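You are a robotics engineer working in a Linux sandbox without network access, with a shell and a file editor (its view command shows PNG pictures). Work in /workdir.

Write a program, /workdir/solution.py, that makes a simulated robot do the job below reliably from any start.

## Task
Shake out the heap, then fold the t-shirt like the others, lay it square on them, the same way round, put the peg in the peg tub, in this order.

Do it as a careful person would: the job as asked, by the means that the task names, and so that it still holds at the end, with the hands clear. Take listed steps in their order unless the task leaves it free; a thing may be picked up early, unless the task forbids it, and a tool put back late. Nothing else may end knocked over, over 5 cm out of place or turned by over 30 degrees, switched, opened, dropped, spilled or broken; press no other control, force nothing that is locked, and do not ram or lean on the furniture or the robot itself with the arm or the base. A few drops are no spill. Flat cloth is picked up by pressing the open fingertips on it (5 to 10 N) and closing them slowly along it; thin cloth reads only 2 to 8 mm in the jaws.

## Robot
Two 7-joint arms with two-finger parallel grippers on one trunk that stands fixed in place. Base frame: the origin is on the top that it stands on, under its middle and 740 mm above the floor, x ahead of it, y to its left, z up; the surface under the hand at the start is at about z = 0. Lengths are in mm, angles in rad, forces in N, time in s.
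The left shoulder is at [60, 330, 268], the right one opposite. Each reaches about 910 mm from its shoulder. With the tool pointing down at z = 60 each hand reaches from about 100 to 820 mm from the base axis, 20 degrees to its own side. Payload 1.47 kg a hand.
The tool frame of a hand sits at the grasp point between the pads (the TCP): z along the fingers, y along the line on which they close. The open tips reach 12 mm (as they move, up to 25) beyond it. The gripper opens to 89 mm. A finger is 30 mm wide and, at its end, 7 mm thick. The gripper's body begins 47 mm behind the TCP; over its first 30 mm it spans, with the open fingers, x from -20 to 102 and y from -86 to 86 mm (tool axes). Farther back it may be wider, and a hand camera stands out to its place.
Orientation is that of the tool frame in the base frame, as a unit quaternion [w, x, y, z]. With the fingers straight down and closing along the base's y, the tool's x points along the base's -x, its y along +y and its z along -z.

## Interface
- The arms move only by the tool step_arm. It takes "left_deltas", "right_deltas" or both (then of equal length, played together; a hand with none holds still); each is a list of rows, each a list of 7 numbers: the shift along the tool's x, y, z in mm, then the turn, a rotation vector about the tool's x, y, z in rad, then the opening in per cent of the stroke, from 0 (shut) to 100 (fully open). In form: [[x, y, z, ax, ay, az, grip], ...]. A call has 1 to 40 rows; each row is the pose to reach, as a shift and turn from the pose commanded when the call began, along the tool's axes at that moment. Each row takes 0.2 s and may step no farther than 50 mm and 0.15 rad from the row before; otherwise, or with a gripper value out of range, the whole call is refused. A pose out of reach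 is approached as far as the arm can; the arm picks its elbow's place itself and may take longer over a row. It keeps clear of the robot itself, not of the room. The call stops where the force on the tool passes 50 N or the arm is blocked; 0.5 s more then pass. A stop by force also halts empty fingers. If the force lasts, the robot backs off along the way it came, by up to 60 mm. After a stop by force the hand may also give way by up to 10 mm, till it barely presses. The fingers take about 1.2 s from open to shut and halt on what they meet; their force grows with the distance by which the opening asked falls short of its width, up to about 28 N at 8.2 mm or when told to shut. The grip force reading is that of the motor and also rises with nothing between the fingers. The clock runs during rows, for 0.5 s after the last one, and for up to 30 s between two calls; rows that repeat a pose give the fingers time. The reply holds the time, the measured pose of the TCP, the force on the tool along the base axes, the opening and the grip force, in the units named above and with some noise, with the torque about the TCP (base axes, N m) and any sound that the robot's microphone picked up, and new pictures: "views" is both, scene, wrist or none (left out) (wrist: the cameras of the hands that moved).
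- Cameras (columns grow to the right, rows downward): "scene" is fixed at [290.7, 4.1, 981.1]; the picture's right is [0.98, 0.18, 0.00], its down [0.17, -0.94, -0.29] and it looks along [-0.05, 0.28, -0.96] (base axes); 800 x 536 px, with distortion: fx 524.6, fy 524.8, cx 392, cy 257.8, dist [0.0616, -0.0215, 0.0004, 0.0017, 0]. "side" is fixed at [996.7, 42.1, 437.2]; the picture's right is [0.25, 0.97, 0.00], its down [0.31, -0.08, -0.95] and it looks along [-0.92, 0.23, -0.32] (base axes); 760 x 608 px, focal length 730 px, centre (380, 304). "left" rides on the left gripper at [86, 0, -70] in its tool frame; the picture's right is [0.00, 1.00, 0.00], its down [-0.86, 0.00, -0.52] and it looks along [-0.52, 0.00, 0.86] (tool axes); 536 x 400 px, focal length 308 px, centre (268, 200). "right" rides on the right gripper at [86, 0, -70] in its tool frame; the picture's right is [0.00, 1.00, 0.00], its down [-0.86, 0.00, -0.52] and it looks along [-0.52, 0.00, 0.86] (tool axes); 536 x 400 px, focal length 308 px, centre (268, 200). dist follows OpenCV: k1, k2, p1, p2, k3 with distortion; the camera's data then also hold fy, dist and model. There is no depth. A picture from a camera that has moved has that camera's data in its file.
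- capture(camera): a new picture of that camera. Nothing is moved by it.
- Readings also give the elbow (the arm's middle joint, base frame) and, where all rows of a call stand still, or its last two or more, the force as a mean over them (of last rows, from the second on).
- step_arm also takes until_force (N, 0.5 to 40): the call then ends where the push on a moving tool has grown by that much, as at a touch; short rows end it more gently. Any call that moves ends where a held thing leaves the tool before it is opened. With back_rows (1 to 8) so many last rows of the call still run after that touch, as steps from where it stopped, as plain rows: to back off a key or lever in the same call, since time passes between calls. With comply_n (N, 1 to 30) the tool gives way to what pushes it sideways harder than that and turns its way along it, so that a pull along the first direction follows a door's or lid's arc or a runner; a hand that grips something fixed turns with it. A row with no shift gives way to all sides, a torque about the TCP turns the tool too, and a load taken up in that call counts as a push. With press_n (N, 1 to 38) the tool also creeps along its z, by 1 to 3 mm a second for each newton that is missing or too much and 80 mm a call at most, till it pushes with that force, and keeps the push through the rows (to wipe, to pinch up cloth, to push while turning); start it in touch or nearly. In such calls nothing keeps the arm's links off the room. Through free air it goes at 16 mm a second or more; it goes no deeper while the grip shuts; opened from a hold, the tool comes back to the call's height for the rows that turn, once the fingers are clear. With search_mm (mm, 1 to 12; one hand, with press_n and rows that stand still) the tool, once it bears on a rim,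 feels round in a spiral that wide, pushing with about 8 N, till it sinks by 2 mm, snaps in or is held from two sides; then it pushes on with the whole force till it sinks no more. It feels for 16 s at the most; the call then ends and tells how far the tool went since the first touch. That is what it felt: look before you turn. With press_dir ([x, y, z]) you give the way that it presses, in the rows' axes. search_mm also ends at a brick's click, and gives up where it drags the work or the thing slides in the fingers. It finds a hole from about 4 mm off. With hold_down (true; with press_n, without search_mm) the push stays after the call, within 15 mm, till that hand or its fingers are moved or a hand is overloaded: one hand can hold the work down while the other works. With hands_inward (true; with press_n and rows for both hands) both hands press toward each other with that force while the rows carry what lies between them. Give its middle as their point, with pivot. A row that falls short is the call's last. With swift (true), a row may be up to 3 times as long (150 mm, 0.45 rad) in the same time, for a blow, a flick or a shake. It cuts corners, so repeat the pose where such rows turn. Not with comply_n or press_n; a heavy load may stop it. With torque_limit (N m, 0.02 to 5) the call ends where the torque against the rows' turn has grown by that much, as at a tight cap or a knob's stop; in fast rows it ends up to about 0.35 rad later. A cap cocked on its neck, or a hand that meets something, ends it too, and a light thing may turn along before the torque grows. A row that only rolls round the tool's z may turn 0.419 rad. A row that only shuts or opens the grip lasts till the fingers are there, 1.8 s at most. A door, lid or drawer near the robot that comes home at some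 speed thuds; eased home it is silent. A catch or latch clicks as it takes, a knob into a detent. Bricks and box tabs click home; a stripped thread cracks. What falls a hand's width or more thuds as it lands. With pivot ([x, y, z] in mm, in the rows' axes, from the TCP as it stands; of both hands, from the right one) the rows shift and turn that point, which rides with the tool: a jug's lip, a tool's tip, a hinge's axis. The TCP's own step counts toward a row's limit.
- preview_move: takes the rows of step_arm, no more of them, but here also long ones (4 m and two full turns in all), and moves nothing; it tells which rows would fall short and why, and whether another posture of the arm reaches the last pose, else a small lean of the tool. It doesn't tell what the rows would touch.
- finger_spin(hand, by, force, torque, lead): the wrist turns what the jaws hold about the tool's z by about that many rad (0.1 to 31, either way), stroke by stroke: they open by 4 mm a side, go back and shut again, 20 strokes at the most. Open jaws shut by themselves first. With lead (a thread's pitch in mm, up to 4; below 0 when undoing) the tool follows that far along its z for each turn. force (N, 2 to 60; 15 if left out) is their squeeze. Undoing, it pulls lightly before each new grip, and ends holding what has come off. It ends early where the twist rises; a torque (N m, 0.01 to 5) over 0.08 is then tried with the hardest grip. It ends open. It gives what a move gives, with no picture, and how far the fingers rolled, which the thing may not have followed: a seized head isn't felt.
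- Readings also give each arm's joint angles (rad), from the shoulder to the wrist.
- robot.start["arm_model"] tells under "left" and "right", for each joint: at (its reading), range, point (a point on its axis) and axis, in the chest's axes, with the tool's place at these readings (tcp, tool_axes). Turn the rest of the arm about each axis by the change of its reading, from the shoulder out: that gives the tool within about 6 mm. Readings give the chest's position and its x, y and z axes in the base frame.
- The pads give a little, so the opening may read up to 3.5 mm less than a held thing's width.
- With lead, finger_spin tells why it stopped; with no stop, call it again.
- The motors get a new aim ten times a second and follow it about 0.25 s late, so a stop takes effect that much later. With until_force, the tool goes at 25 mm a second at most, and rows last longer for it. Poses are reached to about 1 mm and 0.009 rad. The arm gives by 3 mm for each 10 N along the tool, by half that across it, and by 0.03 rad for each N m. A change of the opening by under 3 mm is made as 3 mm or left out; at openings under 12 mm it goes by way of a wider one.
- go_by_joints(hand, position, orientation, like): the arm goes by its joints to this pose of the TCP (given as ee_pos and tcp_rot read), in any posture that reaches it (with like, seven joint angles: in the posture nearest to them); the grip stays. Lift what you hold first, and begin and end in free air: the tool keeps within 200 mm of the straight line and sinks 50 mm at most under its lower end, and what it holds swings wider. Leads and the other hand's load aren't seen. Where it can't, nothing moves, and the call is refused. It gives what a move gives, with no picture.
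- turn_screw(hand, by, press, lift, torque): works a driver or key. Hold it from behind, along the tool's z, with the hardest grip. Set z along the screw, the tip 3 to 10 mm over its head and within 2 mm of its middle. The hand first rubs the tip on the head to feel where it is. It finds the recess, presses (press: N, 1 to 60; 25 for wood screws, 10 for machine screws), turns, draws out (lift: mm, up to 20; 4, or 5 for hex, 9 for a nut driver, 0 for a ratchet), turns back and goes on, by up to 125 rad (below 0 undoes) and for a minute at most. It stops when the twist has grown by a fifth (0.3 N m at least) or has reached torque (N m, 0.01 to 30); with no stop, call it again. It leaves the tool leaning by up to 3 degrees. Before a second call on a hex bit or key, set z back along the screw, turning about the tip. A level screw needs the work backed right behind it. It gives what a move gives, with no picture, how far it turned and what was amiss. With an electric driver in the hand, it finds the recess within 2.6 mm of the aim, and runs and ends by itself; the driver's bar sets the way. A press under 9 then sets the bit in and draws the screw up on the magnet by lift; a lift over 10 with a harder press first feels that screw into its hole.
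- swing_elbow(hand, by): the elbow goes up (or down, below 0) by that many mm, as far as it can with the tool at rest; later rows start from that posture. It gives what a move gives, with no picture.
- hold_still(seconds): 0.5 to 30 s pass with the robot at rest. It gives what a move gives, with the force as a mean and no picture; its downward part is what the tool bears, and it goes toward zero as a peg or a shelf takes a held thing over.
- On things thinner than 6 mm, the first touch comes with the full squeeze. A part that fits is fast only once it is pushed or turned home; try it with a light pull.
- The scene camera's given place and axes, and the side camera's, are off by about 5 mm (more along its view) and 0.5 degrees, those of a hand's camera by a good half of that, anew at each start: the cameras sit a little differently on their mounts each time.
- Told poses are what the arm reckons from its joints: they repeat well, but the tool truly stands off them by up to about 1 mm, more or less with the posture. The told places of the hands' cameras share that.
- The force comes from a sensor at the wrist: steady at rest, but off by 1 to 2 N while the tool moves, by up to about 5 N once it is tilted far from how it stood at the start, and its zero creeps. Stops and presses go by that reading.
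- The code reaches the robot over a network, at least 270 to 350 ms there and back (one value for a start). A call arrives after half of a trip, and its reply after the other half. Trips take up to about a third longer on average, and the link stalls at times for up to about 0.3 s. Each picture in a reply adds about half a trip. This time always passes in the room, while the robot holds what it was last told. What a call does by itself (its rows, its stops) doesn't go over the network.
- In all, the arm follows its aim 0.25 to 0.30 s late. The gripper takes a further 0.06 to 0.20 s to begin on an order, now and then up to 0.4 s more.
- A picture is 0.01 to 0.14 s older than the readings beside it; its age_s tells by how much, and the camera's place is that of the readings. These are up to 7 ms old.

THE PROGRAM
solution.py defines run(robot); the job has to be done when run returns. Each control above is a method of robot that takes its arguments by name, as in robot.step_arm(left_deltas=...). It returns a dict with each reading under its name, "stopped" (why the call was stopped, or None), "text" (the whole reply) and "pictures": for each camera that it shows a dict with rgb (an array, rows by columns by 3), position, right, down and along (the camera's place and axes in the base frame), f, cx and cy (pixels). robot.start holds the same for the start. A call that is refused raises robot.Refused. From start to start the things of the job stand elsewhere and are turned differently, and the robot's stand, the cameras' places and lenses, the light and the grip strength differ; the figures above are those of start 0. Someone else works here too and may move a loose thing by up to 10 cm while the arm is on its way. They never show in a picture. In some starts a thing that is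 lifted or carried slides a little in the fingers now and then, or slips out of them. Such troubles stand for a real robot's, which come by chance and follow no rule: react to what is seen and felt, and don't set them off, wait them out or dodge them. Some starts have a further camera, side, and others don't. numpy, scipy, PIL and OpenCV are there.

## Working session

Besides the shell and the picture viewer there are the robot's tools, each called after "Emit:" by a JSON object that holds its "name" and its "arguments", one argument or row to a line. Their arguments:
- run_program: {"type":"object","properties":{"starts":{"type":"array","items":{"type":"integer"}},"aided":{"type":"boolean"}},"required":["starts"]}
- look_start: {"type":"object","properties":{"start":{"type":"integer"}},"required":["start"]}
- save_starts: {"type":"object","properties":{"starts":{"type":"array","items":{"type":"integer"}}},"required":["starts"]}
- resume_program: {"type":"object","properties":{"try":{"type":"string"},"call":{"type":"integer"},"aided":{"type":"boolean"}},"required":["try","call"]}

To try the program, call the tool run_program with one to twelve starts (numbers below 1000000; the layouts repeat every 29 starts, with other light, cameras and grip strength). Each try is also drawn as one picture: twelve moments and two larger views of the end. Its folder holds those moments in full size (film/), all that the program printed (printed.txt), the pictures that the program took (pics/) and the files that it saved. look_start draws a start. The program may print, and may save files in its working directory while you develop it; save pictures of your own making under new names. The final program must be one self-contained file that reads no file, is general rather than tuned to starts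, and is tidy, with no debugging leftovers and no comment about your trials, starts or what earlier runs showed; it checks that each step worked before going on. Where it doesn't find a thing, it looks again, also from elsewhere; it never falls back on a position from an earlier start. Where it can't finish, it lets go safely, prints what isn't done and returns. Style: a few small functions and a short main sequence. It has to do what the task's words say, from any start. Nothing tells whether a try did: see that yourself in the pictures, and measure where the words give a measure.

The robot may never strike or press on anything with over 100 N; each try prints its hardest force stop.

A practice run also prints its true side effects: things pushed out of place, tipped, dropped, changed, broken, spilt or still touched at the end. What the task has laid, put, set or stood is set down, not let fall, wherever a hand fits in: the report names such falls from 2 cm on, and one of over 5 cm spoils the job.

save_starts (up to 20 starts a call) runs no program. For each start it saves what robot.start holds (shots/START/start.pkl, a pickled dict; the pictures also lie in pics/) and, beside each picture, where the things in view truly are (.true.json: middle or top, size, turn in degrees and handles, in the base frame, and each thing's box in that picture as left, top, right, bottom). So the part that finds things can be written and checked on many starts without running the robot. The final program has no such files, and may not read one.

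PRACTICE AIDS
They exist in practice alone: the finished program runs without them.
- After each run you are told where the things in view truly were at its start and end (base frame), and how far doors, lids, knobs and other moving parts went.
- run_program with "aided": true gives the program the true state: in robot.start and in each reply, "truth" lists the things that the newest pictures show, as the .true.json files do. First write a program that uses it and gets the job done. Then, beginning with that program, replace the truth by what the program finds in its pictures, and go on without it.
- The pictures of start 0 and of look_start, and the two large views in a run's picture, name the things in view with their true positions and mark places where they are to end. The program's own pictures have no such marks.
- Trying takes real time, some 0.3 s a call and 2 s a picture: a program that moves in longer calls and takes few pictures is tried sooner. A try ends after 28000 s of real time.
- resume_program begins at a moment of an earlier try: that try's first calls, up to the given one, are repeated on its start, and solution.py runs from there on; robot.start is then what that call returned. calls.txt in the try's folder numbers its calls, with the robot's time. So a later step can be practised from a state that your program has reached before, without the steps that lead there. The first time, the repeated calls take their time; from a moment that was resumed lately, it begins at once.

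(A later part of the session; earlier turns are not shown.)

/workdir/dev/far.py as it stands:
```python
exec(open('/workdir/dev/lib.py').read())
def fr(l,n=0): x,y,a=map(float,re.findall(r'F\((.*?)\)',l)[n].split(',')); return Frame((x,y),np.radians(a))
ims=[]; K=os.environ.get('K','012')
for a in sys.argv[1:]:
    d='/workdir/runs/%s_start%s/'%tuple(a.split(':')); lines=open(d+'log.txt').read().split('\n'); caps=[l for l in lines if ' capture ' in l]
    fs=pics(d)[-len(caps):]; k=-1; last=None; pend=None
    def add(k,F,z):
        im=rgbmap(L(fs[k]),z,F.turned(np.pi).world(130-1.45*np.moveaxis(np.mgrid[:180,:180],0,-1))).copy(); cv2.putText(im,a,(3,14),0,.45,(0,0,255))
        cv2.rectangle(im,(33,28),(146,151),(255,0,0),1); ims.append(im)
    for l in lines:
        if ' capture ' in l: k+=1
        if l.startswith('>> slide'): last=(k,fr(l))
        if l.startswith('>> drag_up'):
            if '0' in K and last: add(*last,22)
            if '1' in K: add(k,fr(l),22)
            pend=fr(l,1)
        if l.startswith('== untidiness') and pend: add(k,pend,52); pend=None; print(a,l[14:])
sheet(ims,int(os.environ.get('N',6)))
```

View /workdir/v/a.jpg

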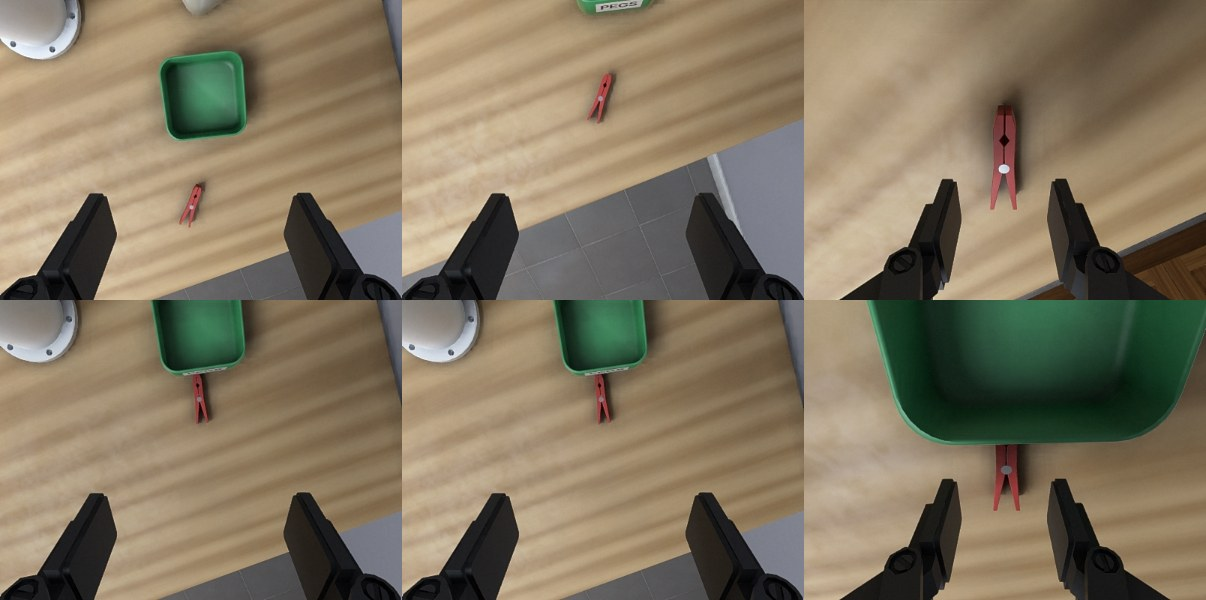

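View /workdir/runs/041_start101/film/10_414s.png

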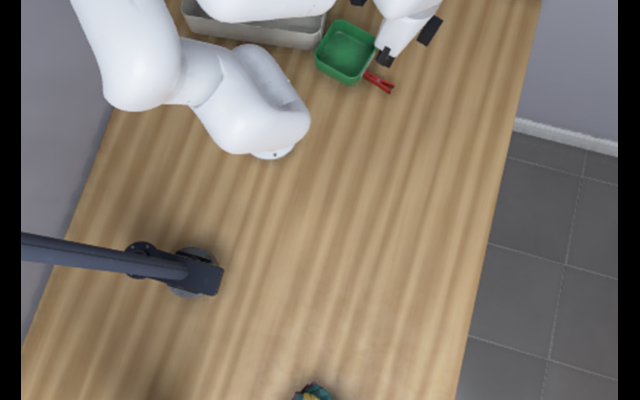

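```bash
cd /workdir && grep -l "left the\|leaves\|slipped" runs/0[2-4]*/log.txt; for f in $(grep -l "peg slipped" runs/0[2-4]*/log.txt); do echo == $f; awk '/>> carry_peg/{f=1} f' $f | grep -v "go_b\|capture" | cut -c1-260 | head -22; done
```

```text
runs/022_start19/log.txt
runs/025_start13/log.txt
runs/025_start18/log.txt
runs/033_start33/log.txt
```

```bash
cd /workdir && grep -h -B3 -A1 "left the\|leaves\|slipped" runs/022_start19/log.txt runs/025_start13/log.txt runs/025_start18/log.txt runs/033_start33/log.txt | cut -c1-330; for s in 33 40; do echo == $s; awk '/>> carry_peg/{f=1} f' runs/033_start$s/log.txt | grep -v "go_b\|capture" | cut -c1-290 | head -24; done; grep -c ">> carry_peg" runs/03[34]*/log.txt runs/041*/log.txt | tr '\n' ' '
```

```text
>> fold_in_half (,,F(574,-14,191),mask51192)
79 step 220.2 l[410, 380, 314] F[0.2, 0.5, 0.0] w88.3 e[56, 575, 437]  [[557, 1, 17], [560, -39, 16], [342, -59, 12], [357, -111, 19]] open 0.54 top 33.0
80 step 224.2 l[554, 37, 31] F[0.0, 0.6, 0.6] w34.1 e[320, 387, 402] r[576, -69, 32] F[0.2, 0.0, 0.3] w33.6 e[276, -297, 471]  [[558, 0, 16], [561, -41, 14], [342, -59, 12], [358, -110, 19]] open 0.54 top 29.0
81 step 233.1 l[555, 34, 31] F[-0.2, 0.9, 2.6] w4.1 e[320, 384, 402] r[581, -67, 17] F[2.2, 0.1, 1.1] w0.0 e[283, -294, 462] ['stopped in row 7 (right hand): the held thing left the tool; the commanded pose is now the measured one'] [[565, 7, 20], [585, -38, -12], [368, -64, 11], [388, -113, 20]] open 0.5 top 34.0
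82 step 236.7 l[554, 40, 160] F[0.0, 0.6, -0.2] w34.1 e[286, 392, 452] r[581, -72, 146] F[-0.3, 0.3, 0.4] w34.1 e[233, -303, 509]  [[578, 5, 10], [588, -35, -1], [368, -64, 11], [388, -113, 20]] open 0.51 top 32.0
--
147 go_b 306.2 l[308, 279, 184] F[-0.2, 0.1, -0.6] w88.8 e[-52, 273, 538] r[410, -379, 315] F[-0.2, -0.3, -0.1] w26.5 e[-13, -319, 556] ['stops so far: 2, the hardest at 50 N'] [[459, 22, 8], [438, 229, 6], [305, 295, 1], [243, -39, 12]] open 0.61 top 30.0
148 go_b 309.3 l[308, 278, 184] F[-0.2, 0.1, -0.6] w88.8 e[-52, 273, 538] r[248, -40, 185] F[-0.2, -0.1, -0.1] w26.5 e[-22, -342, 554] ['stops so far: 2, the hardest at 50 N'] [[459, 22, 8], [438, 229, 6], [305, 295, 1], [243, -39, 12]] open 0.61 top 30.0
149 step 312.2 l[304, 279, 32] F[-0.1, 0.5, 3.6] w40.5 e[18, 292, 560] r[250, -41, 31] F[-0.1, -0.2, -0.1] w35.2 e[99, -283, 559] ['stops so far: 2, the hardest at 50 N'] [[459, 22, 8], [438, 229, 6], [306, 293, 1], [242, -39, 11]] open 0.61 top 30.0
150 step 331.1 l[304, 278, 26] F[-0.4, 0.0, 1.5] w30.4 e[29, 294, 562] r[250, -40, 25] F[0.0, -0.2, 1.0] w4.4 e[107, -280, 558] ['stops so far: 2, the hardest at 50 N', 'stopped in row 7 (left hand): the held thing left the tool; the commanded pose is now the measured one'] [[459, 22, 7], [438, 228, 6], [294, 292, 3], [249, -39,
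151 step 332.5 l[305, 279, 99] F[0.2, 0.1, -0.5] w30.4 e[-51, 279, 540] r[249, -40, 100] F[-0.1, 0.1, -0.4] w4.4 e[24, -312, 563] ['stops so far: 2, the hardest at 50 N', 'stopped in row 3 (left hand): the held thing left the tool; the commanded pose is now the measured one'] [[441, -9, 6], [441, 218, 11], [297, 278, 3], [249, -
!! spread stopped in row 3 (left hand): the held thing left the tool; the commanded pose is now the measured one
>> let_go (,)
--
52 step 115.8 l[325, 120, 31] F[-0.4, 0.0, -0.2] w35.7 e[103, 297, 561] r[328, -106, 32] F[0.2, -0.4, -0.4] w35.3 e[112, -296, 559]  [[316, 129, 12], [323, -108, 2], [520, -184, 15], [484, 173, 23]] open 0.64 top 37.0
53 step 124.6 l[327, 118, 26] F[0.0, 0.1, 6.6] w7.2 e[112, 297, 559] r[330, -105, 27] F[1.1, 0.2, 6.5] w4.9 e[120, -295, 558]  [[325, 131, 10], [329, -115, 4], [519, -185, 15], [484, 174, 23]] open 0.62 top 37.0
54 step 127.8 l[404, 139, 453] F[-0.3, 0.0, -0.1] w6.5 e[45, 310, 565] r[404, -74, 453] F[0.0, -0.1, -0.5] w4.6 e[80, -302, 564]  [[402, 152, 436], [403, -84, 430], [393, -118, 176], [406, 188, 167]] open 0.19 top 446.0
55 step 130.2 l[404, 168, 454] F[-0.2, -0.2, -0.1] w0.0 e[33, 312, 564] r[404, -104, 453] F[0.3, -0.3, -0.7] w4.6 e[61, -306, 565] ['stopped in row 8 (left hand): the held thing left the tool; the commanded pose is now the measured one'] [[384, -44, 219], [403, -114, 430], [445, -131, 184], [348, -176, 69]] open 0.18 top 445.0
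!! spread the shirt slipped out of a hand
>> let_go (,)
--
175 capture {'camera': 'left'}
176 step 429.6 l[383, 472, 28] F[0.0, -0.1, 0.2] w48.8 e[119, 367, 558]  [[207, -128, 50], [249, -87, 51], [272, -155, 56], [299, -110, 54]] open 0.29 top 71.0
177 step 431.9 l[383, 472, 28] F[-0.2, 0.0, 0.2] w17.2 e[118, 367, 558]  [[207, -128, 50], [249, -87, 51], [272, -155, 56], [299, -110, 54]] open 0.29 top 71.0
178 step 434.1 l[278, 504, 92] F[-0.1, 0.0, -0.2] w0.0 e[32, 250, 553] ['stopped in row 7 (left hand): the held thing left the tool; the commanded pose is now the measured one'] [[207, -128, 50], [249, -87, 51], [272, -155, 56], [299, -110, 54]] open 0.29 top 71.0
!! carry_peg stopped in row 7 (left hand): the held thing left the tool; the commanded pose is now the measured one
PRINT Trying again: stopped in row 7 (left hand): the held thing left the tool; the commanded pose is now the measured one
179 step 437.8 l[281, 506, 222] F[0.5, 0.1, -0.1] w48.8 e[9, 217, 539]  [[207, -128, 50], [249, -87, 51], [272, -155, 56], [299, -110, 54]] open 0.29 top 71.0
== 33
>> carry_peg (,,F(383,471,72),F(189,534,0))
173 step 424.5 l[383, 472, 187] F[0.1, 0.1, 0.1] w48.8 e[35, 261, 557]  [[207, -128, 50], [249, -87, 51], [272, -155, 56], [299, -110, 54]] open 0.29 top 71.0
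174 step 426.7 l[383, 472, 61] F[0.0, -0.1, 0.0] w48.8 e[97, 335, 563]  [[207, -128, 50], [249, -87, 51], [272, -155, 56], [299, -110, 54]] open 0.29 top 71.0
176 step 429.6 l[383, 472, 28] F[0.0, -0.1, 0.2] w48.8 e[119, 367, 558]  [[207, -128, 50], [249, -87, 51], [272, -155, 56], [299, -110, 54]] open 0.29 top 71.0
177 step 431.9 l[383, 472, 28] F[-0.2, 0.0, 0.2] w17.2 e[118, 367, 558]  [[207, -128, 50], [249, -87, 51], [272, -155, 56], [299, -110, 54]] open 0.29 top 71.0
178 step 434.1 l[278, 504, 92] F[-0.1, 0.0, -0.2] w0.0 e[32, 250, 553] ['stopped in row 7 (left hand): the held thing left the tool; the commanded pose is now the measured one'] [[207, -128, 50], [249, -87, 51], [272, -155, 56], [299, -110, 54]] open 0.29 top 71.0
!! carry_peg stopped in row 7 (left hand): the held thing left the tool; the commanded pose is now the measured one
PRINT Trying again: stopped in row 7 (left hand): the held thing left the tool; the commanded pose is now the measured one
179 step 437.8 l[281, 506, 222] F[0.5, 0.1, -0.1] w48.8 e[9, 217, 539]  [[207, -128, 50], [249, -87, 51], [272, -155, 56], [299, -110, 54]] open 0.29 top 71.0
181 step 441.1 l[292, 492, 256] F[-0.3, -0.2, -0.1] w88.8 e[16, 303, 561]  [[207, -128, 50], [249, -87, 51], [272, -155, 56], [299, -110, 54]] open 0.29 top 71.0
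== rectangle (F(189,534,0),[108.1, 108.1])
184 step 445.2 l[438, 450, 266] F[-0.4, 0.0, 0.1] w88.8 e[99, 336, 563]  [[207, -128, 50], [249, -87, 51], [272, -155, 56], [299, -110, 54]] open 0.29 top 71.0
187 step 448.6 l[383, 467, 266] F[-0.2, -0.2, 0.0] w88.8 e[52, 319, 565]  [[207, -128, 50], [249, -87, 51], [272, -155, 56], [299, -110, 54]] open 0.29 top 71.0
>> carry_peg (,,F(327,490,78),F(189,534,0))
190 step 452.6 l[327, 490, 187] F[0.0, -0.1, 0.1] w48.8 e[15, 226, 543]  [[207, -128, 50], [249, -87, 51], [272, -155, 56], [299, -110, 54]] open 0.29 top 71.0
191 step 454.7 l[328, 490, 63] F[0.1, 0.0, 0.0] w48.8 e[72, 300, 564]  [[207, -128, 50], [249, -87, 51], [272, -155, 56], [299, -110, 54]] open 0.29 top 71.0
193 step 457.7 l[327, 489, 27] F[-0.2, -0.1, -0.1] w48.8 e[97, 341, 563]  [[207, -128, 50], [249, -87, 51], [272, -155, 56], [299, -110, 54]] open 0.29 top 71.0
194 step 460.0 l[327, 489, 27] F[-0.1, -0.2, 0.0] w17.2 e[97, 341, 563]  [[207, -128, 50], [249, -87, 51], [272, -155, 56], [299, -110, 54]] open 0.29 top 71.0
195 step 462.5 l[190, 536, 93] F[0.0, -0.1, 0.1] w17.2 e[35, 224, 545]  [[207, -128, 50], [249, -87, 51], [272, -155, 56], [299, -110, 54]] open 0.29 top 71.0
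196 step 465.9 l[190, 534, 32] F[-0.1, -0.3, 0.2] w17.2 e[58, 284, 562]  [[207, -128, 50], [249, -87, 51], [272, -155, 56], [299, -110, 54]] open 0.29 top 71.0
197 step 469.2 l[191, 538, 162] F[0.0, 0.0, 0.1] w34.0 e[36, 221, 544]  [[207, -128, 50], [249, -87, 51], [272, -155, 56], [299, -110, 54]] open 0.29 top 71.0
<< carry_peg None
199 step 472.7 l[292, 492, 257] F[-0.6, -0.3, -0.1] w88.8 e[14, 303, 561]  [[207, -128, 50], [249, -87, 51], [272, -155, 56], [299, -110, 54]] open 0.29 top 71.0
== rectangle (F(189,534,0),[108.2, 108.2])
== 40
>> carry_peg (,,F(24,-216,-46),F(182,-143,29))
186 step 483.2 r[21, -198, 182] F[-0.5, -0.2, 0.4] w48.8 e[37, -412, 553] ["right hand out of reach, approached as far as the arm can: row 7 (row 7: the arm would meet the robot's body; short by 4.0 mm and 0.035 rad)", 'hardest press of base, trunk or arm so far: 56 N', 'stops so far: 1'] 
187 step 485.3 r[21, -205, 59] F[-0.5, 0.3, 0.6] w48.8 e[38, -417, 552] ['hardest press of base, trunk or arm so far: 56 N', 'stops so far: 1'] [[165, 542, 52], [172, 504, 50], [62, 505, 58], [53, 527, 50]] open 0.26 top 81.0
189 step 488.5 r[20, -205, 33] F[0.0, 0.1, 2.5] w49.1 e[38, -400, 556] ['hardest press of base, trunk or arm so far: 56 N', 'stops so far: 1', "stopped in row 6 (right hand): the force on the tool changed by as much as was asked; the commanded pose now lies on the row's line, as far along 
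190 step 490.8 r[20, -206, 33] F[-0.3, 0.0, 0.7] w17.6 e[38, -398, 557] ['hardest press of base, trunk or arm so far: 56 N', 'stops so far: 1'] [[165, 542, 52], [172, 504, 50], [62, 505, 58], [53, 527, 50]] open 0.26 top 81.0
191 step 493.4 r[184, -140, 94] F[0.1, 0.3, 0.3] w17.6 e[17, -427, 546] ['hardest press of base, trunk or arm so far: 56 N', 'stops so far: 1'] [[165, 542, 52], [172, 504, 50], [62, 505, 58], [53, 527, 50]] open 0.26 top 81.0
192 step 496.6 r[182, -142, 46] F[-0.2, 0.1, 0.6] w0.0 e[28, -406, 554] ['hardest press of base, trunk or arm so far: 56 N', 'stops so far: 1', "stopped in row 8 (right hand): the force on the tool changed by as much as was asked; the commanded pose now lies on the row's line, as far along
193 step 500.5 r[187, -136, 176] F[-0.1, 0.2, -0.1] w34.0 e[19, -428, 546] ['hardest press of base, trunk or arm so far: 56 N', 'stops so far: 1'] [[165, 542, 52], [172, 504, 50], [62, 505, 58], [53, 527, 50]] open 0.26 top 81.0
<< carry_peg None
195 step 504.1 r[236, -120, 266] F[0.0, 0.2, 0.1] w88.4 e[35, -409, 554] ['hardest press of base, trunk or arm so far: 56 N', 'stops so far: 1'] [[165, 542, 52], [172, 504, 50], [62, 505, 58], [53, 527, 50]] open 0.26 top 81.0
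== rectangle (F(179,-144,28),[109.7, 110.2])
<< put_peg None
198 step 512.2 r[410, -380, 314] F[-0.1, -0.1, 0.4] w88.4 e[-11, -317, 557] ['hardest press of base, trunk or arm so far: 56 N', 'stops so far: 1'] [[165, 542, 52], [172, 504, 50], [62, 505, 58], [53, 527, 50]] open 0.26 top 81.0
runs/033_start29/log.txt:1 runs/033_start30/log.txt:1 runs/033_start31/log.txt:1 runs/033_start32/log.txt:1 runs/033_start33/log.txt:2 runs/033_start35/log.txt:1 runs/033_start36/log.txt:2 runs/033_start40/log.txt:1 runs/033_start44/log.txt:1 runs/033_start45/log.txt:1 runs/034_start37/log.txt:1 runs/034_start38/log.txt:1 runs/034_start39/log.txt:1 runs/034_start46/log.txt:2 runs/034_start47/log.txt:1 runs/034_start48/log.txt:1 runs/034_start49/log.txt:1 runs/034_start51/log.txt:1 runs/034_start52/log.txt:1 runs/034_start55/log.txt:1 runs/034_start69/log.txt:1 runs/034_start74/log.txt:6 runs/041_start100/log.txt:1 runs/041_start101/log.txt:2 runs/041_start102/log.txt:1 runs/041_start103/log.txt:1 runs/041_start104/log.txt:1 runs/041_start105/log.txt:1 runs/041_start106/log.txt:1 runs/041_start107/log.txt:1 runs/041_start108/log.txt:1 runs/041_start127/log.txt:1 runs/041_start132/log.txt:1 runs/041_start98/log.txt:1 
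```

```bash
cd /workdir && K=012 N=6 python3 dev/far.py 041:98 041:127 041:103 041:132; for s in 103 132; do awk '/>> stack/{f=1} /<< stack/{f=0} f' runs/041_start$s/log.txt | cut -c1-150 | tail -32; done
```

```text
041:98 (12.25,11.92,3.98)
041:127 (8.00,11.73,4.38)
041:103 (16.71,15.86,3.34)
041:132 (19.26,16.31,7.44)
150 step 364.0 l[414, 146, 34] F[-0.2, -1.3, 6.8] w8.1 e[149, 302, 551] r[407, 34, 33] F[1.3, 0.2, 7.6] w8.5 e[144, -189, 516]  
151 step 368.4 l[397, 144, 215] F[-0.2, -1.0, -0.2] w7.0 e[113, 310, 560] r[396, 26, 214] F[-0.1, 1.5, 0.7] w8.1 e[151, -229, 533]  
152 step 372.9 l[555, 144, 32] F[-1.9, -0.1, 5.4] w7.8 e[293, 290, 449] r[555, 28, 34] F[-2.1, 0.4, 8.0] w8.5 e[281, -165, 380]  
153 step 377.3 l[573, 148, 155] F[-0.3, 0.2, 0.0] w26.3 e[274, 293, 472] r[571, 23, 156] F[-0.1, 0.4, 0.8] w27.4 e[263, -185, 430]  
<< flip_onto None
154 go_b 380.6 l[573, 148, 155] F[-0.2, 0.2, -0.3] w26.3 e[274, 293, 472] r[410, -379, 315] F[-0.1, 0.2, 0.0] w27.4 e[-12, -319, 557]  
155 step 383.4 r[410, -380, 315] F[0.0, 0.4, 0.1] w88.8 e[-13, -319, 556]  
156 go_b 385.4 l[480, 27, 308] F[-0.1, 0.1, -0.3] w26.3 e[152, 216, 527] r[410, -380, 315] F[0.0, 0.3, 0.1] w88.8 e[-13, -319, 556]  
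157 step 386.9 l[480, 27, 308] F[-0.3, 0.3, -0.2] w88.8 e[153, 215, 526]  
158 capture {'camera': 'left'}
== rectangle (F(485,81,5),[172.5, 164.9])
>> slide (,F(485,81,5),F(351,502,172),20)
159 go_b 390.3 l[484, 81, 185] F[-0.3, 0.3, 0.0] w88.8 e[133, 283, 553] r[410, -380, 315] F[0.0, 0.3, 0.1] w88.8 e[-13, -319, 556]  
160 step 391.7 l[486, 81, 185] F[0.0, 0.3, -0.1] w88.8 e[134, 283, 553]  
161 step 393.4 l[485, 81, 46] F[0.2, 0.0, 0.1] w88.8 e[190, 251, 524]  
162 step 395.4 l[484, 81, 27] F[-0.1, -0.1, 1.2] w88.8 e[199, 244, 517] ["stopped in row 5 (left hand): the force on the tool changed by as much as wa
163 step 402.3 l[351, 502, 22] F[0.2, -1.1, 3.9] w89.5 e[121, 352, 559]  
164 step 403.9 l[352, 503, 171] F[-0.2, 0.2, 0.1] w88.8 e[-28, 369, 550]  
<< slide None
165 go_b 405.9 l[405, 479, 308] F[-0.2, 0.1, -0.1] w88.8 e[72, 328, 565] r[410, -380, 315] F[0.1, 0.5, 0.1] w88.8 e[-13, -319, 556]  
166 step 407.3 l[405, 479, 308] F[-0.1, 0.2, -0.1] w88.8 e[72, 328, 565]  
167 capture {'camera': 'left'}
== rectangle (F(352,501,-10),[176.6, 163.0])
>> drag_up (,F(352,501,-190),[176.6, 163.0],F(139,530,172))
168 go_b 411.2 l[294, 514, 185] F[0.0, 0.0, 0.0] w88.8 e[35, 198, 534] r[410, -380, 315] F[0.0, 0.5, 0.0] w88.8 e[-13, -319, 556]  
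169 step 413.2 l[293, 514, 185] F[0.0, 0.2, 0.0] w44.8 e[34, 198, 534]  
170 step 414.9 l[275, 514, 89] F[-0.2, 0.0, 0.2] w44.8 e[53, 242, 552]  
171 step 417.9 l[275, 514, 35] F[-0.1, 0.1, 1.1] w44.8 e[82, 304, 564]  
172 step 422.6 l[276, 515, 31] F[-0.9, 0.9, 7.8] w4.1 e[85, 311, 564]  
173 step 427.5 l[92, 537, 71] F[2.2, -0.7, 4.0] w3.7 e[91, 230, 547]  
174 step 431.8 l[121, 535, 190] F[-0.3, 0.0, -0.2] w26.3 e[75, 197, 534]  
<< drag_up None
150 step 359.6 l[416, 151, 35] F[0.5, -0.5, 7.5] w8.8 e[148, 303, 551] r[406, 41, 34] F[0.2, 0.1, 6.6] w6.8 e[147, -190, 516]  
151 step 363.8 l[398, 147, 215] F[-0.1, -0.4, 0.0] w7.9 e[113, 311, 560] r[398, 35, 215] F[0.0, 0.6, 0.4] w5.9 e[154, -227, 531]  
152 step 368.3 l[557, 145, 33] F[-2.5, 0.3, 8.3] w8.4 e[293, 290, 448] r[556, 36, 34] F[-1.8, 0.0, 6.7] w5.5 e[279, -164, 384]  
153 step 372.9 l[575, 149, 155] F[-0.7, -0.1, -0.5] w26.0 e[275, 293, 471] r[571, 29, 157] F[-0.1, 0.2, 0.5] w26.4 e[262, -185, 432]  
<< flip_onto None
154 go_b 376.1 l[575, 149, 155] F[-0.2, -0.1, 0.0] w26.0 e[275, 292, 470] r[410, -380, 315] F[-0.2, 0.6, 0.9] w26.4 e[-12, -319, 557]  
155 step 378.8 r[409, -380, 315] F[-0.4, 0.6, 0.9] w88.9 e[-14, -319, 556]  
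156 go_b 380.8 l[481, 33, 308] F[0.0, -0.3, 0.0] w26.0 e[151, 220, 529] r[410, -380, 315] F[-0.3, 0.4, 1.0] w88.9 e[-13, -319, 556]  
157 step 382.2 l[480, 31, 307] F[0.0, -0.4, 0.1] w88.9 e[152, 219, 528]  
158 capture {'camera': 'left'}
== rectangle (F(474,93,0),[176.4, 159.8])
>> slide (,F(474,93,0),F(352,500,173),20)
159 go_b 385.8 l[474, 94, 185] F[-0.1, -0.2, 0.1] w88.9 e[121, 293, 557] r[410, -380, 315] F[-0.1, 0.2, 0.9] w88.9 e[-13, -319, 556]  
160 step 387.2 l[475, 92, 184] F[-0.1, 0.0, 0.1] w88.9 e[124, 291, 556]  
161 step 388.9 l[474, 93, 46] F[0.0, 0.0, 0.1] w88.9 e[182, 258, 530]  
162 step 390.9 l[475, 93, 25] F[0.2, -0.2, 1.4] w88.9 e[194, 251, 522] ["stopped in row 5 (left hand): the force on the tool changed by as much as was
163 step 397.6 l[351, 499, 21] F[-0.1, -1.7, 3.8] w89.1 e[122, 352, 558]  
164 step 399.4 l[352, 499, 170] F[0.0, -0.1, -0.1] w88.9 e[-26, 367, 551]  
<< slide None
165 go_b 401.3 l[406, 477, 308] F[-0.1, -0.5, -0.2] w88.9 e[72, 328, 565] r[410, -380, 315] F[-0.2, 0.4, 1.1] w88.9 e[-14, -319, 556]  
166 step 402.7 l[406, 477, 308] F[-0.2, -0.2, -0.2] w88.9 e[72, 329, 565]  
167 capture {'camera': 'left'}
== rectangle (F(354,498,-9),[179.3, 163.7])
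>> drag_up (,F(354,498,-189),[179.3, 163.7],F(142,527,173))
168 go_b 406.6 l[296, 510, 185] F[0.0, -0.1, 0.3] w88.9 e[34, 197, 533] r[410, -380, 315] F[0.0, 0.5, 0.9] w88.9 e[-13, -319, 556]  
169 step 408.5 l[296, 512, 185] F[0.1, -0.1, 0.3] w44.4 e[35, 197, 533]  
170 step 410.2 l[276, 510, 89] F[0.2, -0.1, -0.2] w44.4 e[51, 237, 551]  
171 step 413.1 l[276, 511, 35] F[0.1, 0.1, 1.2] w44.4 e[82, 301, 563]  
172 step 418.0 l[277, 512, 32] F[1.1, -0.1, 6.7] w5.3 e[84, 307, 564]  
173 step 422.9 l[96, 534, 72] F[3.5, -1.1, 7.0] w4.8 e[91, 231, 547]  
174 step 427.5 l[124, 532, 190] F[-0.1, 0.2, -0.2] w26.8 e[73, 194, 533]  
<< drag_up None
```

View /workdir/v/a.jpg

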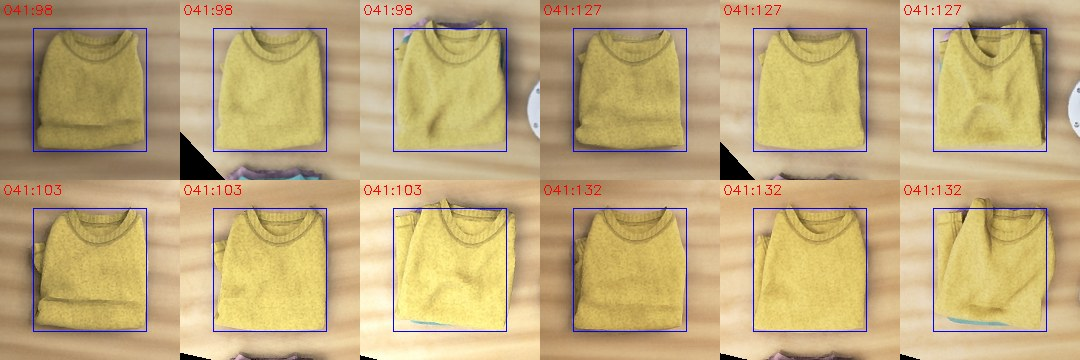

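```bash
cd /workdir && cat dev/lays.py; N=7 python3 dev/lays.py 041 102 104 105 108
```

```text
# lays.py RUN starts: the picture before each spread / slide, with pinch points
exec(open('/workdir/dev/lib.py').read())
ims=[]; N=int(os.environ.get('N',8)); R=float(os.environ.get('R',2.8))
for s in sys.argv[2:]:
    d=f'/workdir/runs/{sys.argv[1]}_start{s}/'; lines=open(d+'log.txt').read().split('\n'); caps=[l for l in lines if ' capture ' in l]
    fs=pics(d)[-len(caps):]
    k=-1; row=[]; note=''
    for l in lines:
        if ' capture ' in l: k+=1
        if l.startswith('== find_hem'): c=Canvas(L(fs[k]),(370,60),300,res=R); c.text(s+note); note=''; row.append(c)
        if l.startswith('== front_is_up'): c.text('front' if 'True' in l else 'back',1)
        if l.startswith('>> spread'):
            for x,y in re.findall(r'\[(-?[\d.]+), (-?[\d.]+)\]',l)[:2]: c.dot((float(x),float(y)))
        if l.startswith('== place_for') and row:
            x,y,a=map(float,re.search(r'F\((.*?)\)',l).group(1).split(',')); F=Frame((x,y),np.radians(a)); c.line(F.world([(0,120),(0,-120),(0,0),(-300,0)]),closed=False)
        if l.startswith('!! spread'): note=' '+l[10:24]
    ims+=[c.im for c in row]; ims+=[0*c.im]*(-len(row)%N if os.environ.get('PAD') else 0)
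sheet(ims,N)
```

View /workdir/v/a.jpg

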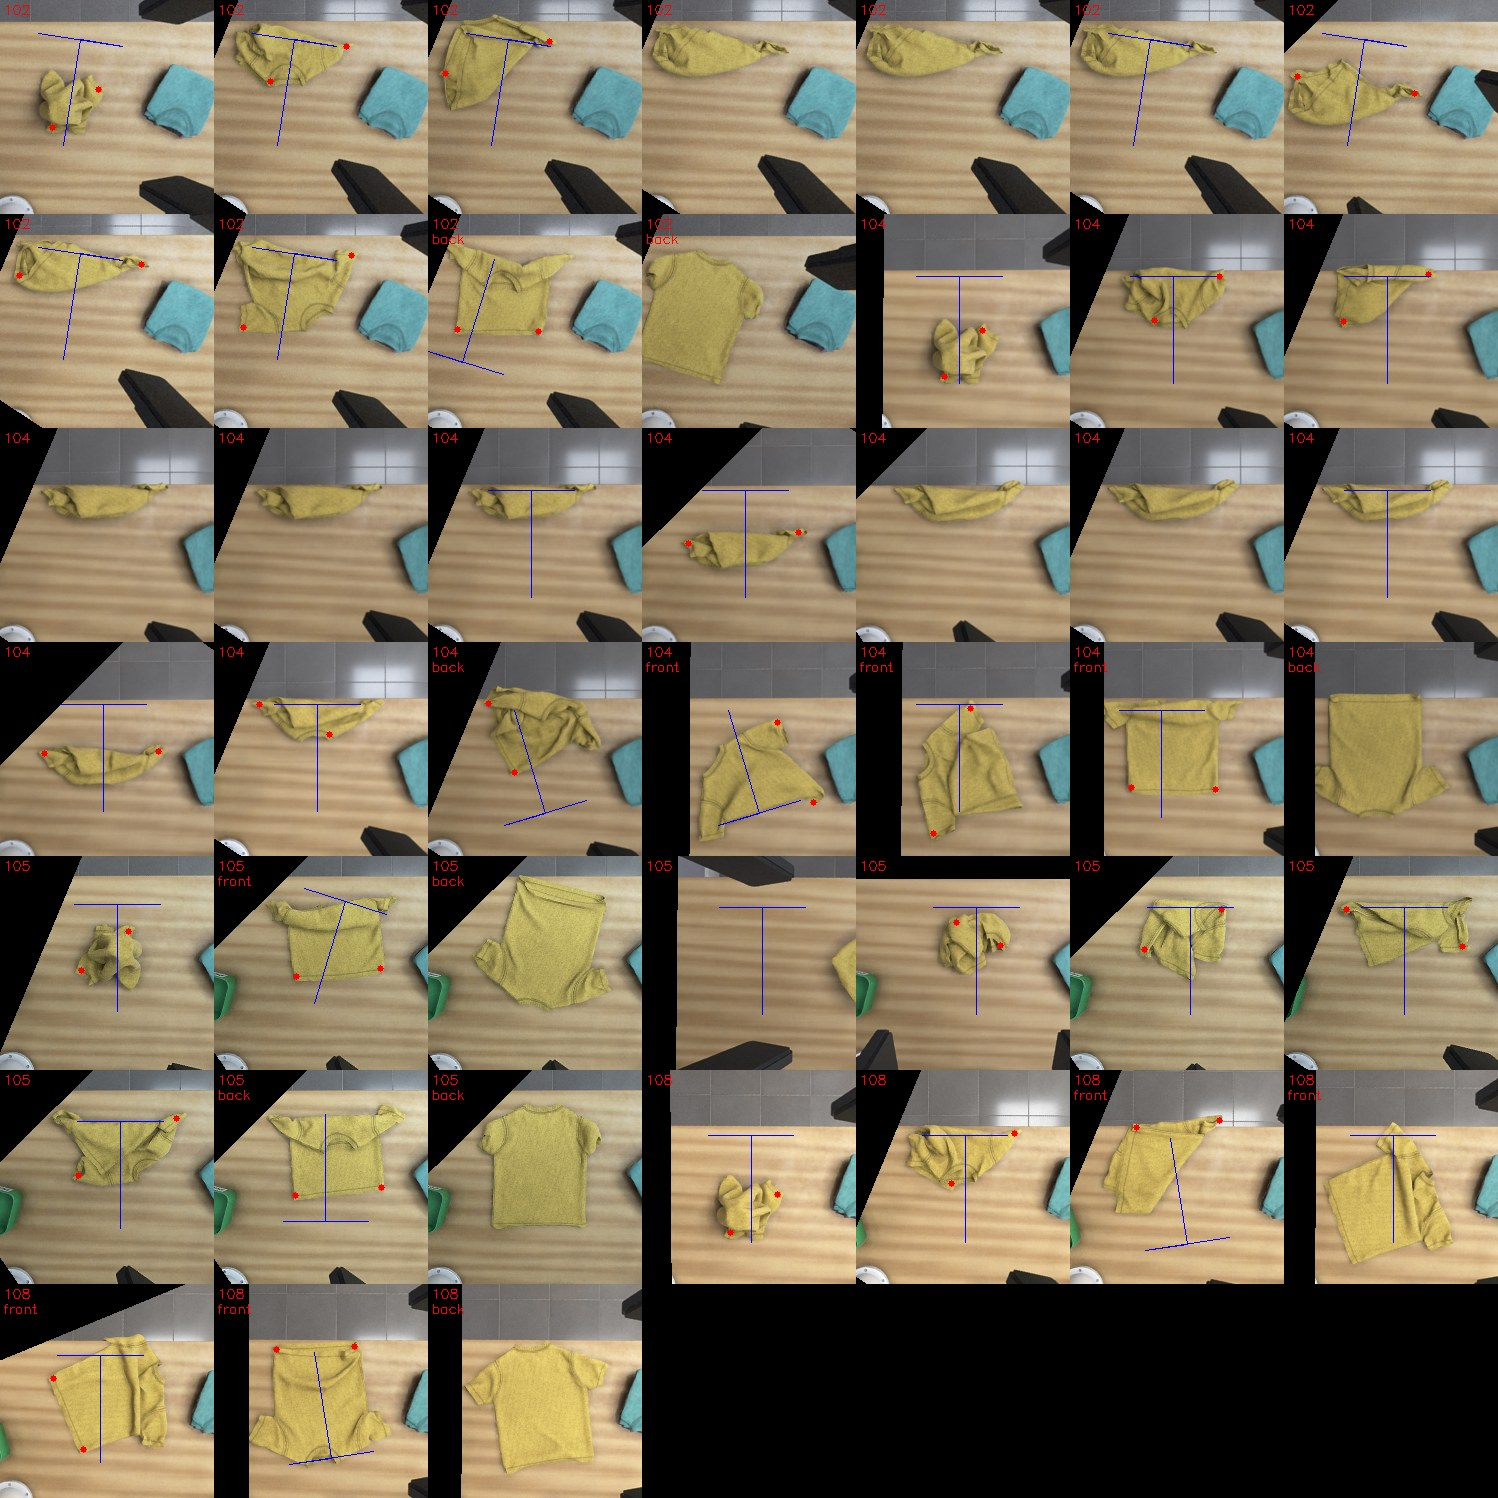

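```bash
cd /workdir && for f in 034_start46 041_start104 041_start108 033_start44 041_start102 041_start100 041_start107; do echo == $f; awk '/>> spread/{n++} n==1' runs/$f/log.txt | head -12 | grep -v "go_b\|place_for" | cut -c1-150 | head -7; done; for r in 027 033 034; do python3 dev/fin.py $r | cut -c1-16 | tr '\n' ' '; echo; done
```

```text
== 034_start46
>> spread (,,([343.4, 10.4],[212.7, 118.1]),[[5, 0], [5, 190], [-45, 170], [-50, 130], [-255, 135], [-255, 0]],0.00)
39 step 70.5 l[215, 115, 185] F[0.0, -0.2, 0.3] w35.5 e[-70, 364, 534] r[344, 10, 185] F[-0.2, -0.1, 0.0] w35.2 e[87, -298, 563]  
40 step 71.9 l[213, 118, 85] F[-0.1, 0.1, 0.2] w35.5 e[-51, 357, 543] r[344, 10, 85] F[-0.1, 0.0, -0.2] w35.2 e[123, -262, 551]  
41 step 74.9 l[212, 119, 31] F[-0.3, -0.1, 0.6] w35.5 e[11, 318, 561] r[344, 10, 32] F[0.3, 0.0, -0.3] w35.2 e[146, -234, 536]  
42 step 83.4 l[213, 117, 28] F[-0.9, 0.3, 7.2] w5.1 e[17, 314, 562] r[344, 11, 27] F[-0.9, -0.8, 6.4] w4.8 e[148, -231, 534]  
43 step 86.6 l[372, 154, 399] F[-0.3, -0.1, 0.0] w5.1 e[-1, 337, 559] r[371, -8, 398] F[0.4, 0.2, -0.4] w4.5 e[80, -306, 564]  
44 step 92.7 l[372, 247, 401] F[-0.3, -1.0, 0.1] w5.1 e[-29, 346, 552] r[372, -104, 402] F[0.0, 0.8, 0.0] w4.5 e[36, -353, 564] ["stopped in row 26 (l
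== 041_start104
>> spread (,,([346.1, 6.5],[215.2, 113.4]),[[5, 0], [5, 190], [-45, 170], [-50, 130], [-255, 135], [-255, 0]],0.00)
39 step 67.7 l[251, 112, 186] F[0.2, 0.2, 0.0] w35.6 e[-82, 337, 530] r[381, 6, 185] F[-0.2, 0.1, -0.1] w35.6 e[103, -286, 559]  
40 step 69.4 l[216, 114, 84] F[-0.1, 0.3, -0.1] w35.6 e[-62, 339, 539] r[347, 7, 86] F[0.1, -0.2, -0.2] w35.6 e[122, -263, 551]  
41 step 72.5 l[216, 113, 33] F[0.1, 1.0, 3.6] w36.0 e[4, 307, 559] r[346, 6, 30] F[-0.2, 0.1, -0.2] w35.6 e[149, -237, 537]  
42 step 80.7 l[216, 112, 32] F[1.3, 0.7, 6.7] w6.0 e[5, 306, 560] r[347, 7, 27] F[-0.9, -1.1, 6.6] w4.8 e[151, -235, 535]  
43 step 84.0 l[373, 152, 399] F[0.0, -0.1, -0.6] w4.1 e[-4, 323, 559] r[370, -8, 398] F[-0.2, -0.1, -0.3] w4.8 e[78, -307, 564]  
44 step 87.8 l[372, 201, 399] F[0.0, -1.2, -0.2] w4.1 e[-24, 327, 554] r[370, -56, 400] F[0.0, 1.2, -0.4] w4.8 e[54, -328, 566] ["stopped in row 14 (r
== 041_start108
>> spread (,,([322.5, -17.5],[217.7, 114.9]),[[5, 0], [5, 190], [-45, 170], [-50, 130], [-255, 135], [-255, 0]],0.00)
39 step 70.8 l[254, 114, 186] F[0.3, 0.3, 0.0] w35.7 e[-82, 335, 530] r[357, -17, 185] F[0.5, -0.1, -0.2] w36.0 e[80, -306, 564]  
40 step 72.5 l[217, 116, 85] F[-0.1, 0.3, 0.3] w35.7 e[-63, 339, 539] r[322, -18, 85] F[0.3, -0.1, 0.0] w36.0 e[102, -282, 559]  
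41 step 75.6 l[219, 114, 33] F[0.2, 1.3, 6.2] w35.7 e[5, 305, 560] r[323, -18, 31] F[0.3, -0.2, 0.1] w36.0 e[133, -253, 546]  
42 step 83.6 l[219, 113, 33] F[0.7, 0.6, 6.8] w6.3 e[5, 306, 560] r[325, -15, 27] F[0.5, -0.5, 6.7] w4.8 e[137, -250, 544]  
43 step 87.0 l[363, 135, 399] F[0.5, 0.1, -0.1] w4.8 e[-7, 321, 558] r[362, -23, 397] F[0.2, -0.1, -0.4] w4.8 e[66, -316, 565]  
44 step 91.8 l[363, 202, 401] F[0.4, -0.7, 0.1] w4.8 e[-29, 331, 552] r[362, -89, 400] F[0.0, 1.1, -0.3] w4.8 e[33, -342, 564] ["stopped in row 19 (ri
== 033_start44
>> spread (,,([445.2, 110.2],[316.0, 214.2]),[[5, 0], [5, 190], [-45, 170], [-50, 130], [-255, 135], [-255, 0]],0.00)
37 step 67.3 l[318, 214, 185] F[0.0, 0.0, 0.5] w35.9 e[-72, 280, 530] r[445, 111, 185] F[-0.3, 0.3, 0.3] w35.9 e[172, -205, 514]  [[433, 208, 2], [394
38 step 69.1 l[315, 214, 84] F[-0.1, 0.2, 0.1] w35.9 e[-29, 284, 548] r[445, 110, 85] F[-0.3, 0.3, 0.1] w35.9 e[191, -183, 492]  [[433, 208, 2], [394,
39 step 72.2 l[317, 214, 32] F[0.3, 0.0, 0.5] w35.9 e[45, 289, 563] r[445, 110, 31] F[-0.1, 0.3, 0.0] w35.9 e[204, -168, 472]  [[433, 208, 2], [394, 1
40 step 80.3 l[318, 213, 28] F[-0.5, 0.1, 6.9] w5.1 e[52, 290, 563] r[447, 112, 27] F[-0.4, -0.5, 7.2] w6.5 e[206, -167, 470]  [[434, 208, 2], [394, 1
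41 step 83.9 l[440, 249, 398] F[0.1, 0.0, -0.4] w5.1 e[28, 311, 563] r[417, 95, 398] F[-0.3, 0.0, 0.0] w4.3 e[152, -212, 525]  [[381, 92, 174], [409, 
42 step 90.2 l[456, 344, 402] F[-0.1, -1.2, 0.2] w5.1 e[40, 318, 565] r[402, -4, 402] F[0.1, 1.7, 0.0] w4.3 e[101, -291, 560] ["stopped in row 27 (lef
== 041_start102
>> spread (,,([421.0, 84.8],[314.9, 215.8]),[[5, 0], [5, 190], [-45, 170], [-50, 130], [-255, 135], [-255, 0]],0.00)
37 step 57.8 l[337, 216, 186] F[0.0, 0.1, 0.0] w35.9 e[-68, 281, 532] r[443, 85, 184] F[0.1, 0.1, -0.3] w35.9 e[160, -218, 525]  
38 step 59.5 l[314, 215, 84] F[-0.2, -0.1, -0.3] w35.9 e[-29, 285, 549] r[421, 85, 85] F[0.0, -0.1, 0.0] w35.9 e[172, -199, 511]  
39 step 62.5 l[316, 216, 32] F[-0.3, 0.2, 1.5] w35.9 e[43, 290, 562] r[420, 84, 31] F[0.2, -0.2, 0.2] w35.9 e[187, -181, 492]  
40 step 70.5 l[317, 216, 29] F[0.7, 1.5, 7.1] w5.2 e[48, 290, 563] r[422, 87, 27] F[0.5, 0.7, 6.7] w4.4 e[189, -180, 490]  
41 step 73.8 l[450, 234, 398] F[-0.1, -0.1, -0.2] w4.4 e[40, 310, 564] r[424, 79, 398] F[0.1, 0.1, -0.3] w4.1 e[150, -221, 530]  
42 step 78.9 l[460, 307, 401] F[-0.4, -1.0, -0.2] w4.4 e[44, 315, 565] r[414, 4, 401] F[0.3, 1.3, -0.1] w4.1 e[112, -278, 557] ["stopped in row 21 (ri
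== 041_start100
>> spread (,,([418.0, -13.8],[310.5, 119.2]),[[5, 0], [5, 190], [-45, 170], [-50, 130], [-255, 135], [-255, 0]],0.00)
39 step 66.8 l[310, 119, 184] F[-0.1, -0.4, -0.1] w35.2 e[-36, 333, 550] r[419, -14, 185] F[-0.3, -0.2, 0.3] w35.5 e[117, -283, 556]  
40 step 68.5 l[311, 119, 86] F[-0.2, -0.2, 0.2] w35.2 e[29, 310, 563] r[418, -14, 86] F[-0.1, -0.2, 0.1] w35.5 e[153, -255, 541]  
41 step 71.5 l[310, 120, 30] F[0.0, 0.0, 0.3] w35.2 e[91, 297, 562] r[418, -14, 30] F[-0.5, 0.0, 0.4] w35.5 e[180, -236, 524]  
42 step 79.5 l[313, 120, 28] F[0.2, 0.9, 7.2] w5.2 e[97, 297, 561] r[419, -12, 27] F[-0.2, 0.6, 6.4] w4.8 e[182, -235, 522]  
43 step 82.7 l[443, 161, 399] F[0.0, -0.4, -0.4] w4.8 e[56, 318, 565] r[443, 2, 397] F[-0.3, -0.1, -0.2] w4.3 e[133, -270, 550]  
44 step 89.3 l[444, 268, 402] F[0.1, -0.9, -0.2] w4.8 e[31, 326, 564] r[443, -108, 403] F[-0.2, 0.6, -0.2] w4.3 e[84, -316, 564]  
== 041_start107
>> spread (,,([418.4, -18.5],[311.3, 113.5]),[[5, 0], [5, 190], [-45, 170], [-50, 130], [-255, 135], [-255, 0]],0.00)
39 step 65.0 l[312, 114, 185] F[-0.2, 0.1, 0.0] w35.6 e[-32, 332, 551] r[418, -18, 185] F[0.2, 0.2, 0.3] w35.9 e[113, -285, 558]  
40 step 66.7 l[310, 114, 84] F[0.1, 0.2, 0.1] w35.6 e[35, 309, 564] r[418, -19, 85] F[0.3, 0.2, 0.2] w35.9 e[147, -251, 542]  
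41 step 69.8 l[312, 113, 32] F[0.2, -0.2, 0.9] w35.6 e[95, 296, 562] r[419, -18, 31] F[-0.1, -0.1, 0.5] w35.9 e[171, -229, 525]  
42 step 77.7 l[314, 113, 29] F[1.4, 0.3, 6.7] w5.1 e[99, 296, 561] r[420, -17, 26] F[0.9, 0.9, 6.2] w4.3 e[173, -227, 523]  
43 step 81.0 l[443, 94, 398] F[0.2, -0.4, 0.0] w4.9 e[86, 306, 564] r[443, -63, 399] F[0.1, 0.2, 0.1] w4.1 e[104, -299, 561]  
44 step 87.5 l[444, 204, 402] F[0.3, -0.7, -0.1] w4.9 e[45, 320, 565] r[444, -171, 401] F[0.3, 1.0, 0.4] w4.1 e[62, -338, 566]  
   5.0 TH           5.1 cTTHHTHH    12.0 TTcTTcTH    12.1 cTTHHHHHH   13.0 TH          13.1 cTTTTTTH    14.0 TH          14.1 cTTHH       21.0 THH         21.1 cTTHHH      24.0 TH          24.1 cTHHTTTTT   25.0 TTTH        25.1 cTTH        28.0 THH         28.1 cTH       
  29.0 TH          30.0 TH          31.0 TH          32.0 TH          33.0 TH          35.0 TH          35.1 TTTH        36.0 THH         40.0 cTH         44.0 THH         45.0 cTH       
  37.0 TH          38.0 TTTH        39.0 TH          46.0 TH          47.0 TH          48.0 TH          49.0 TH          51.0 TH          52.0 TH          55.0 THH         55.1 TTHHTTHHT   69.0 cTHH        69.1 TTHH!HTTH   69.2 cTTTH!HTH   69.3 cTHTTHTH    69.4 TTHHHTTH    74.0 cTTTH       74.1 cTTHH       74.2 cTHHTHH!H   74.3 H!H!H!H!H   74.4 H!H!H!H!H 
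```

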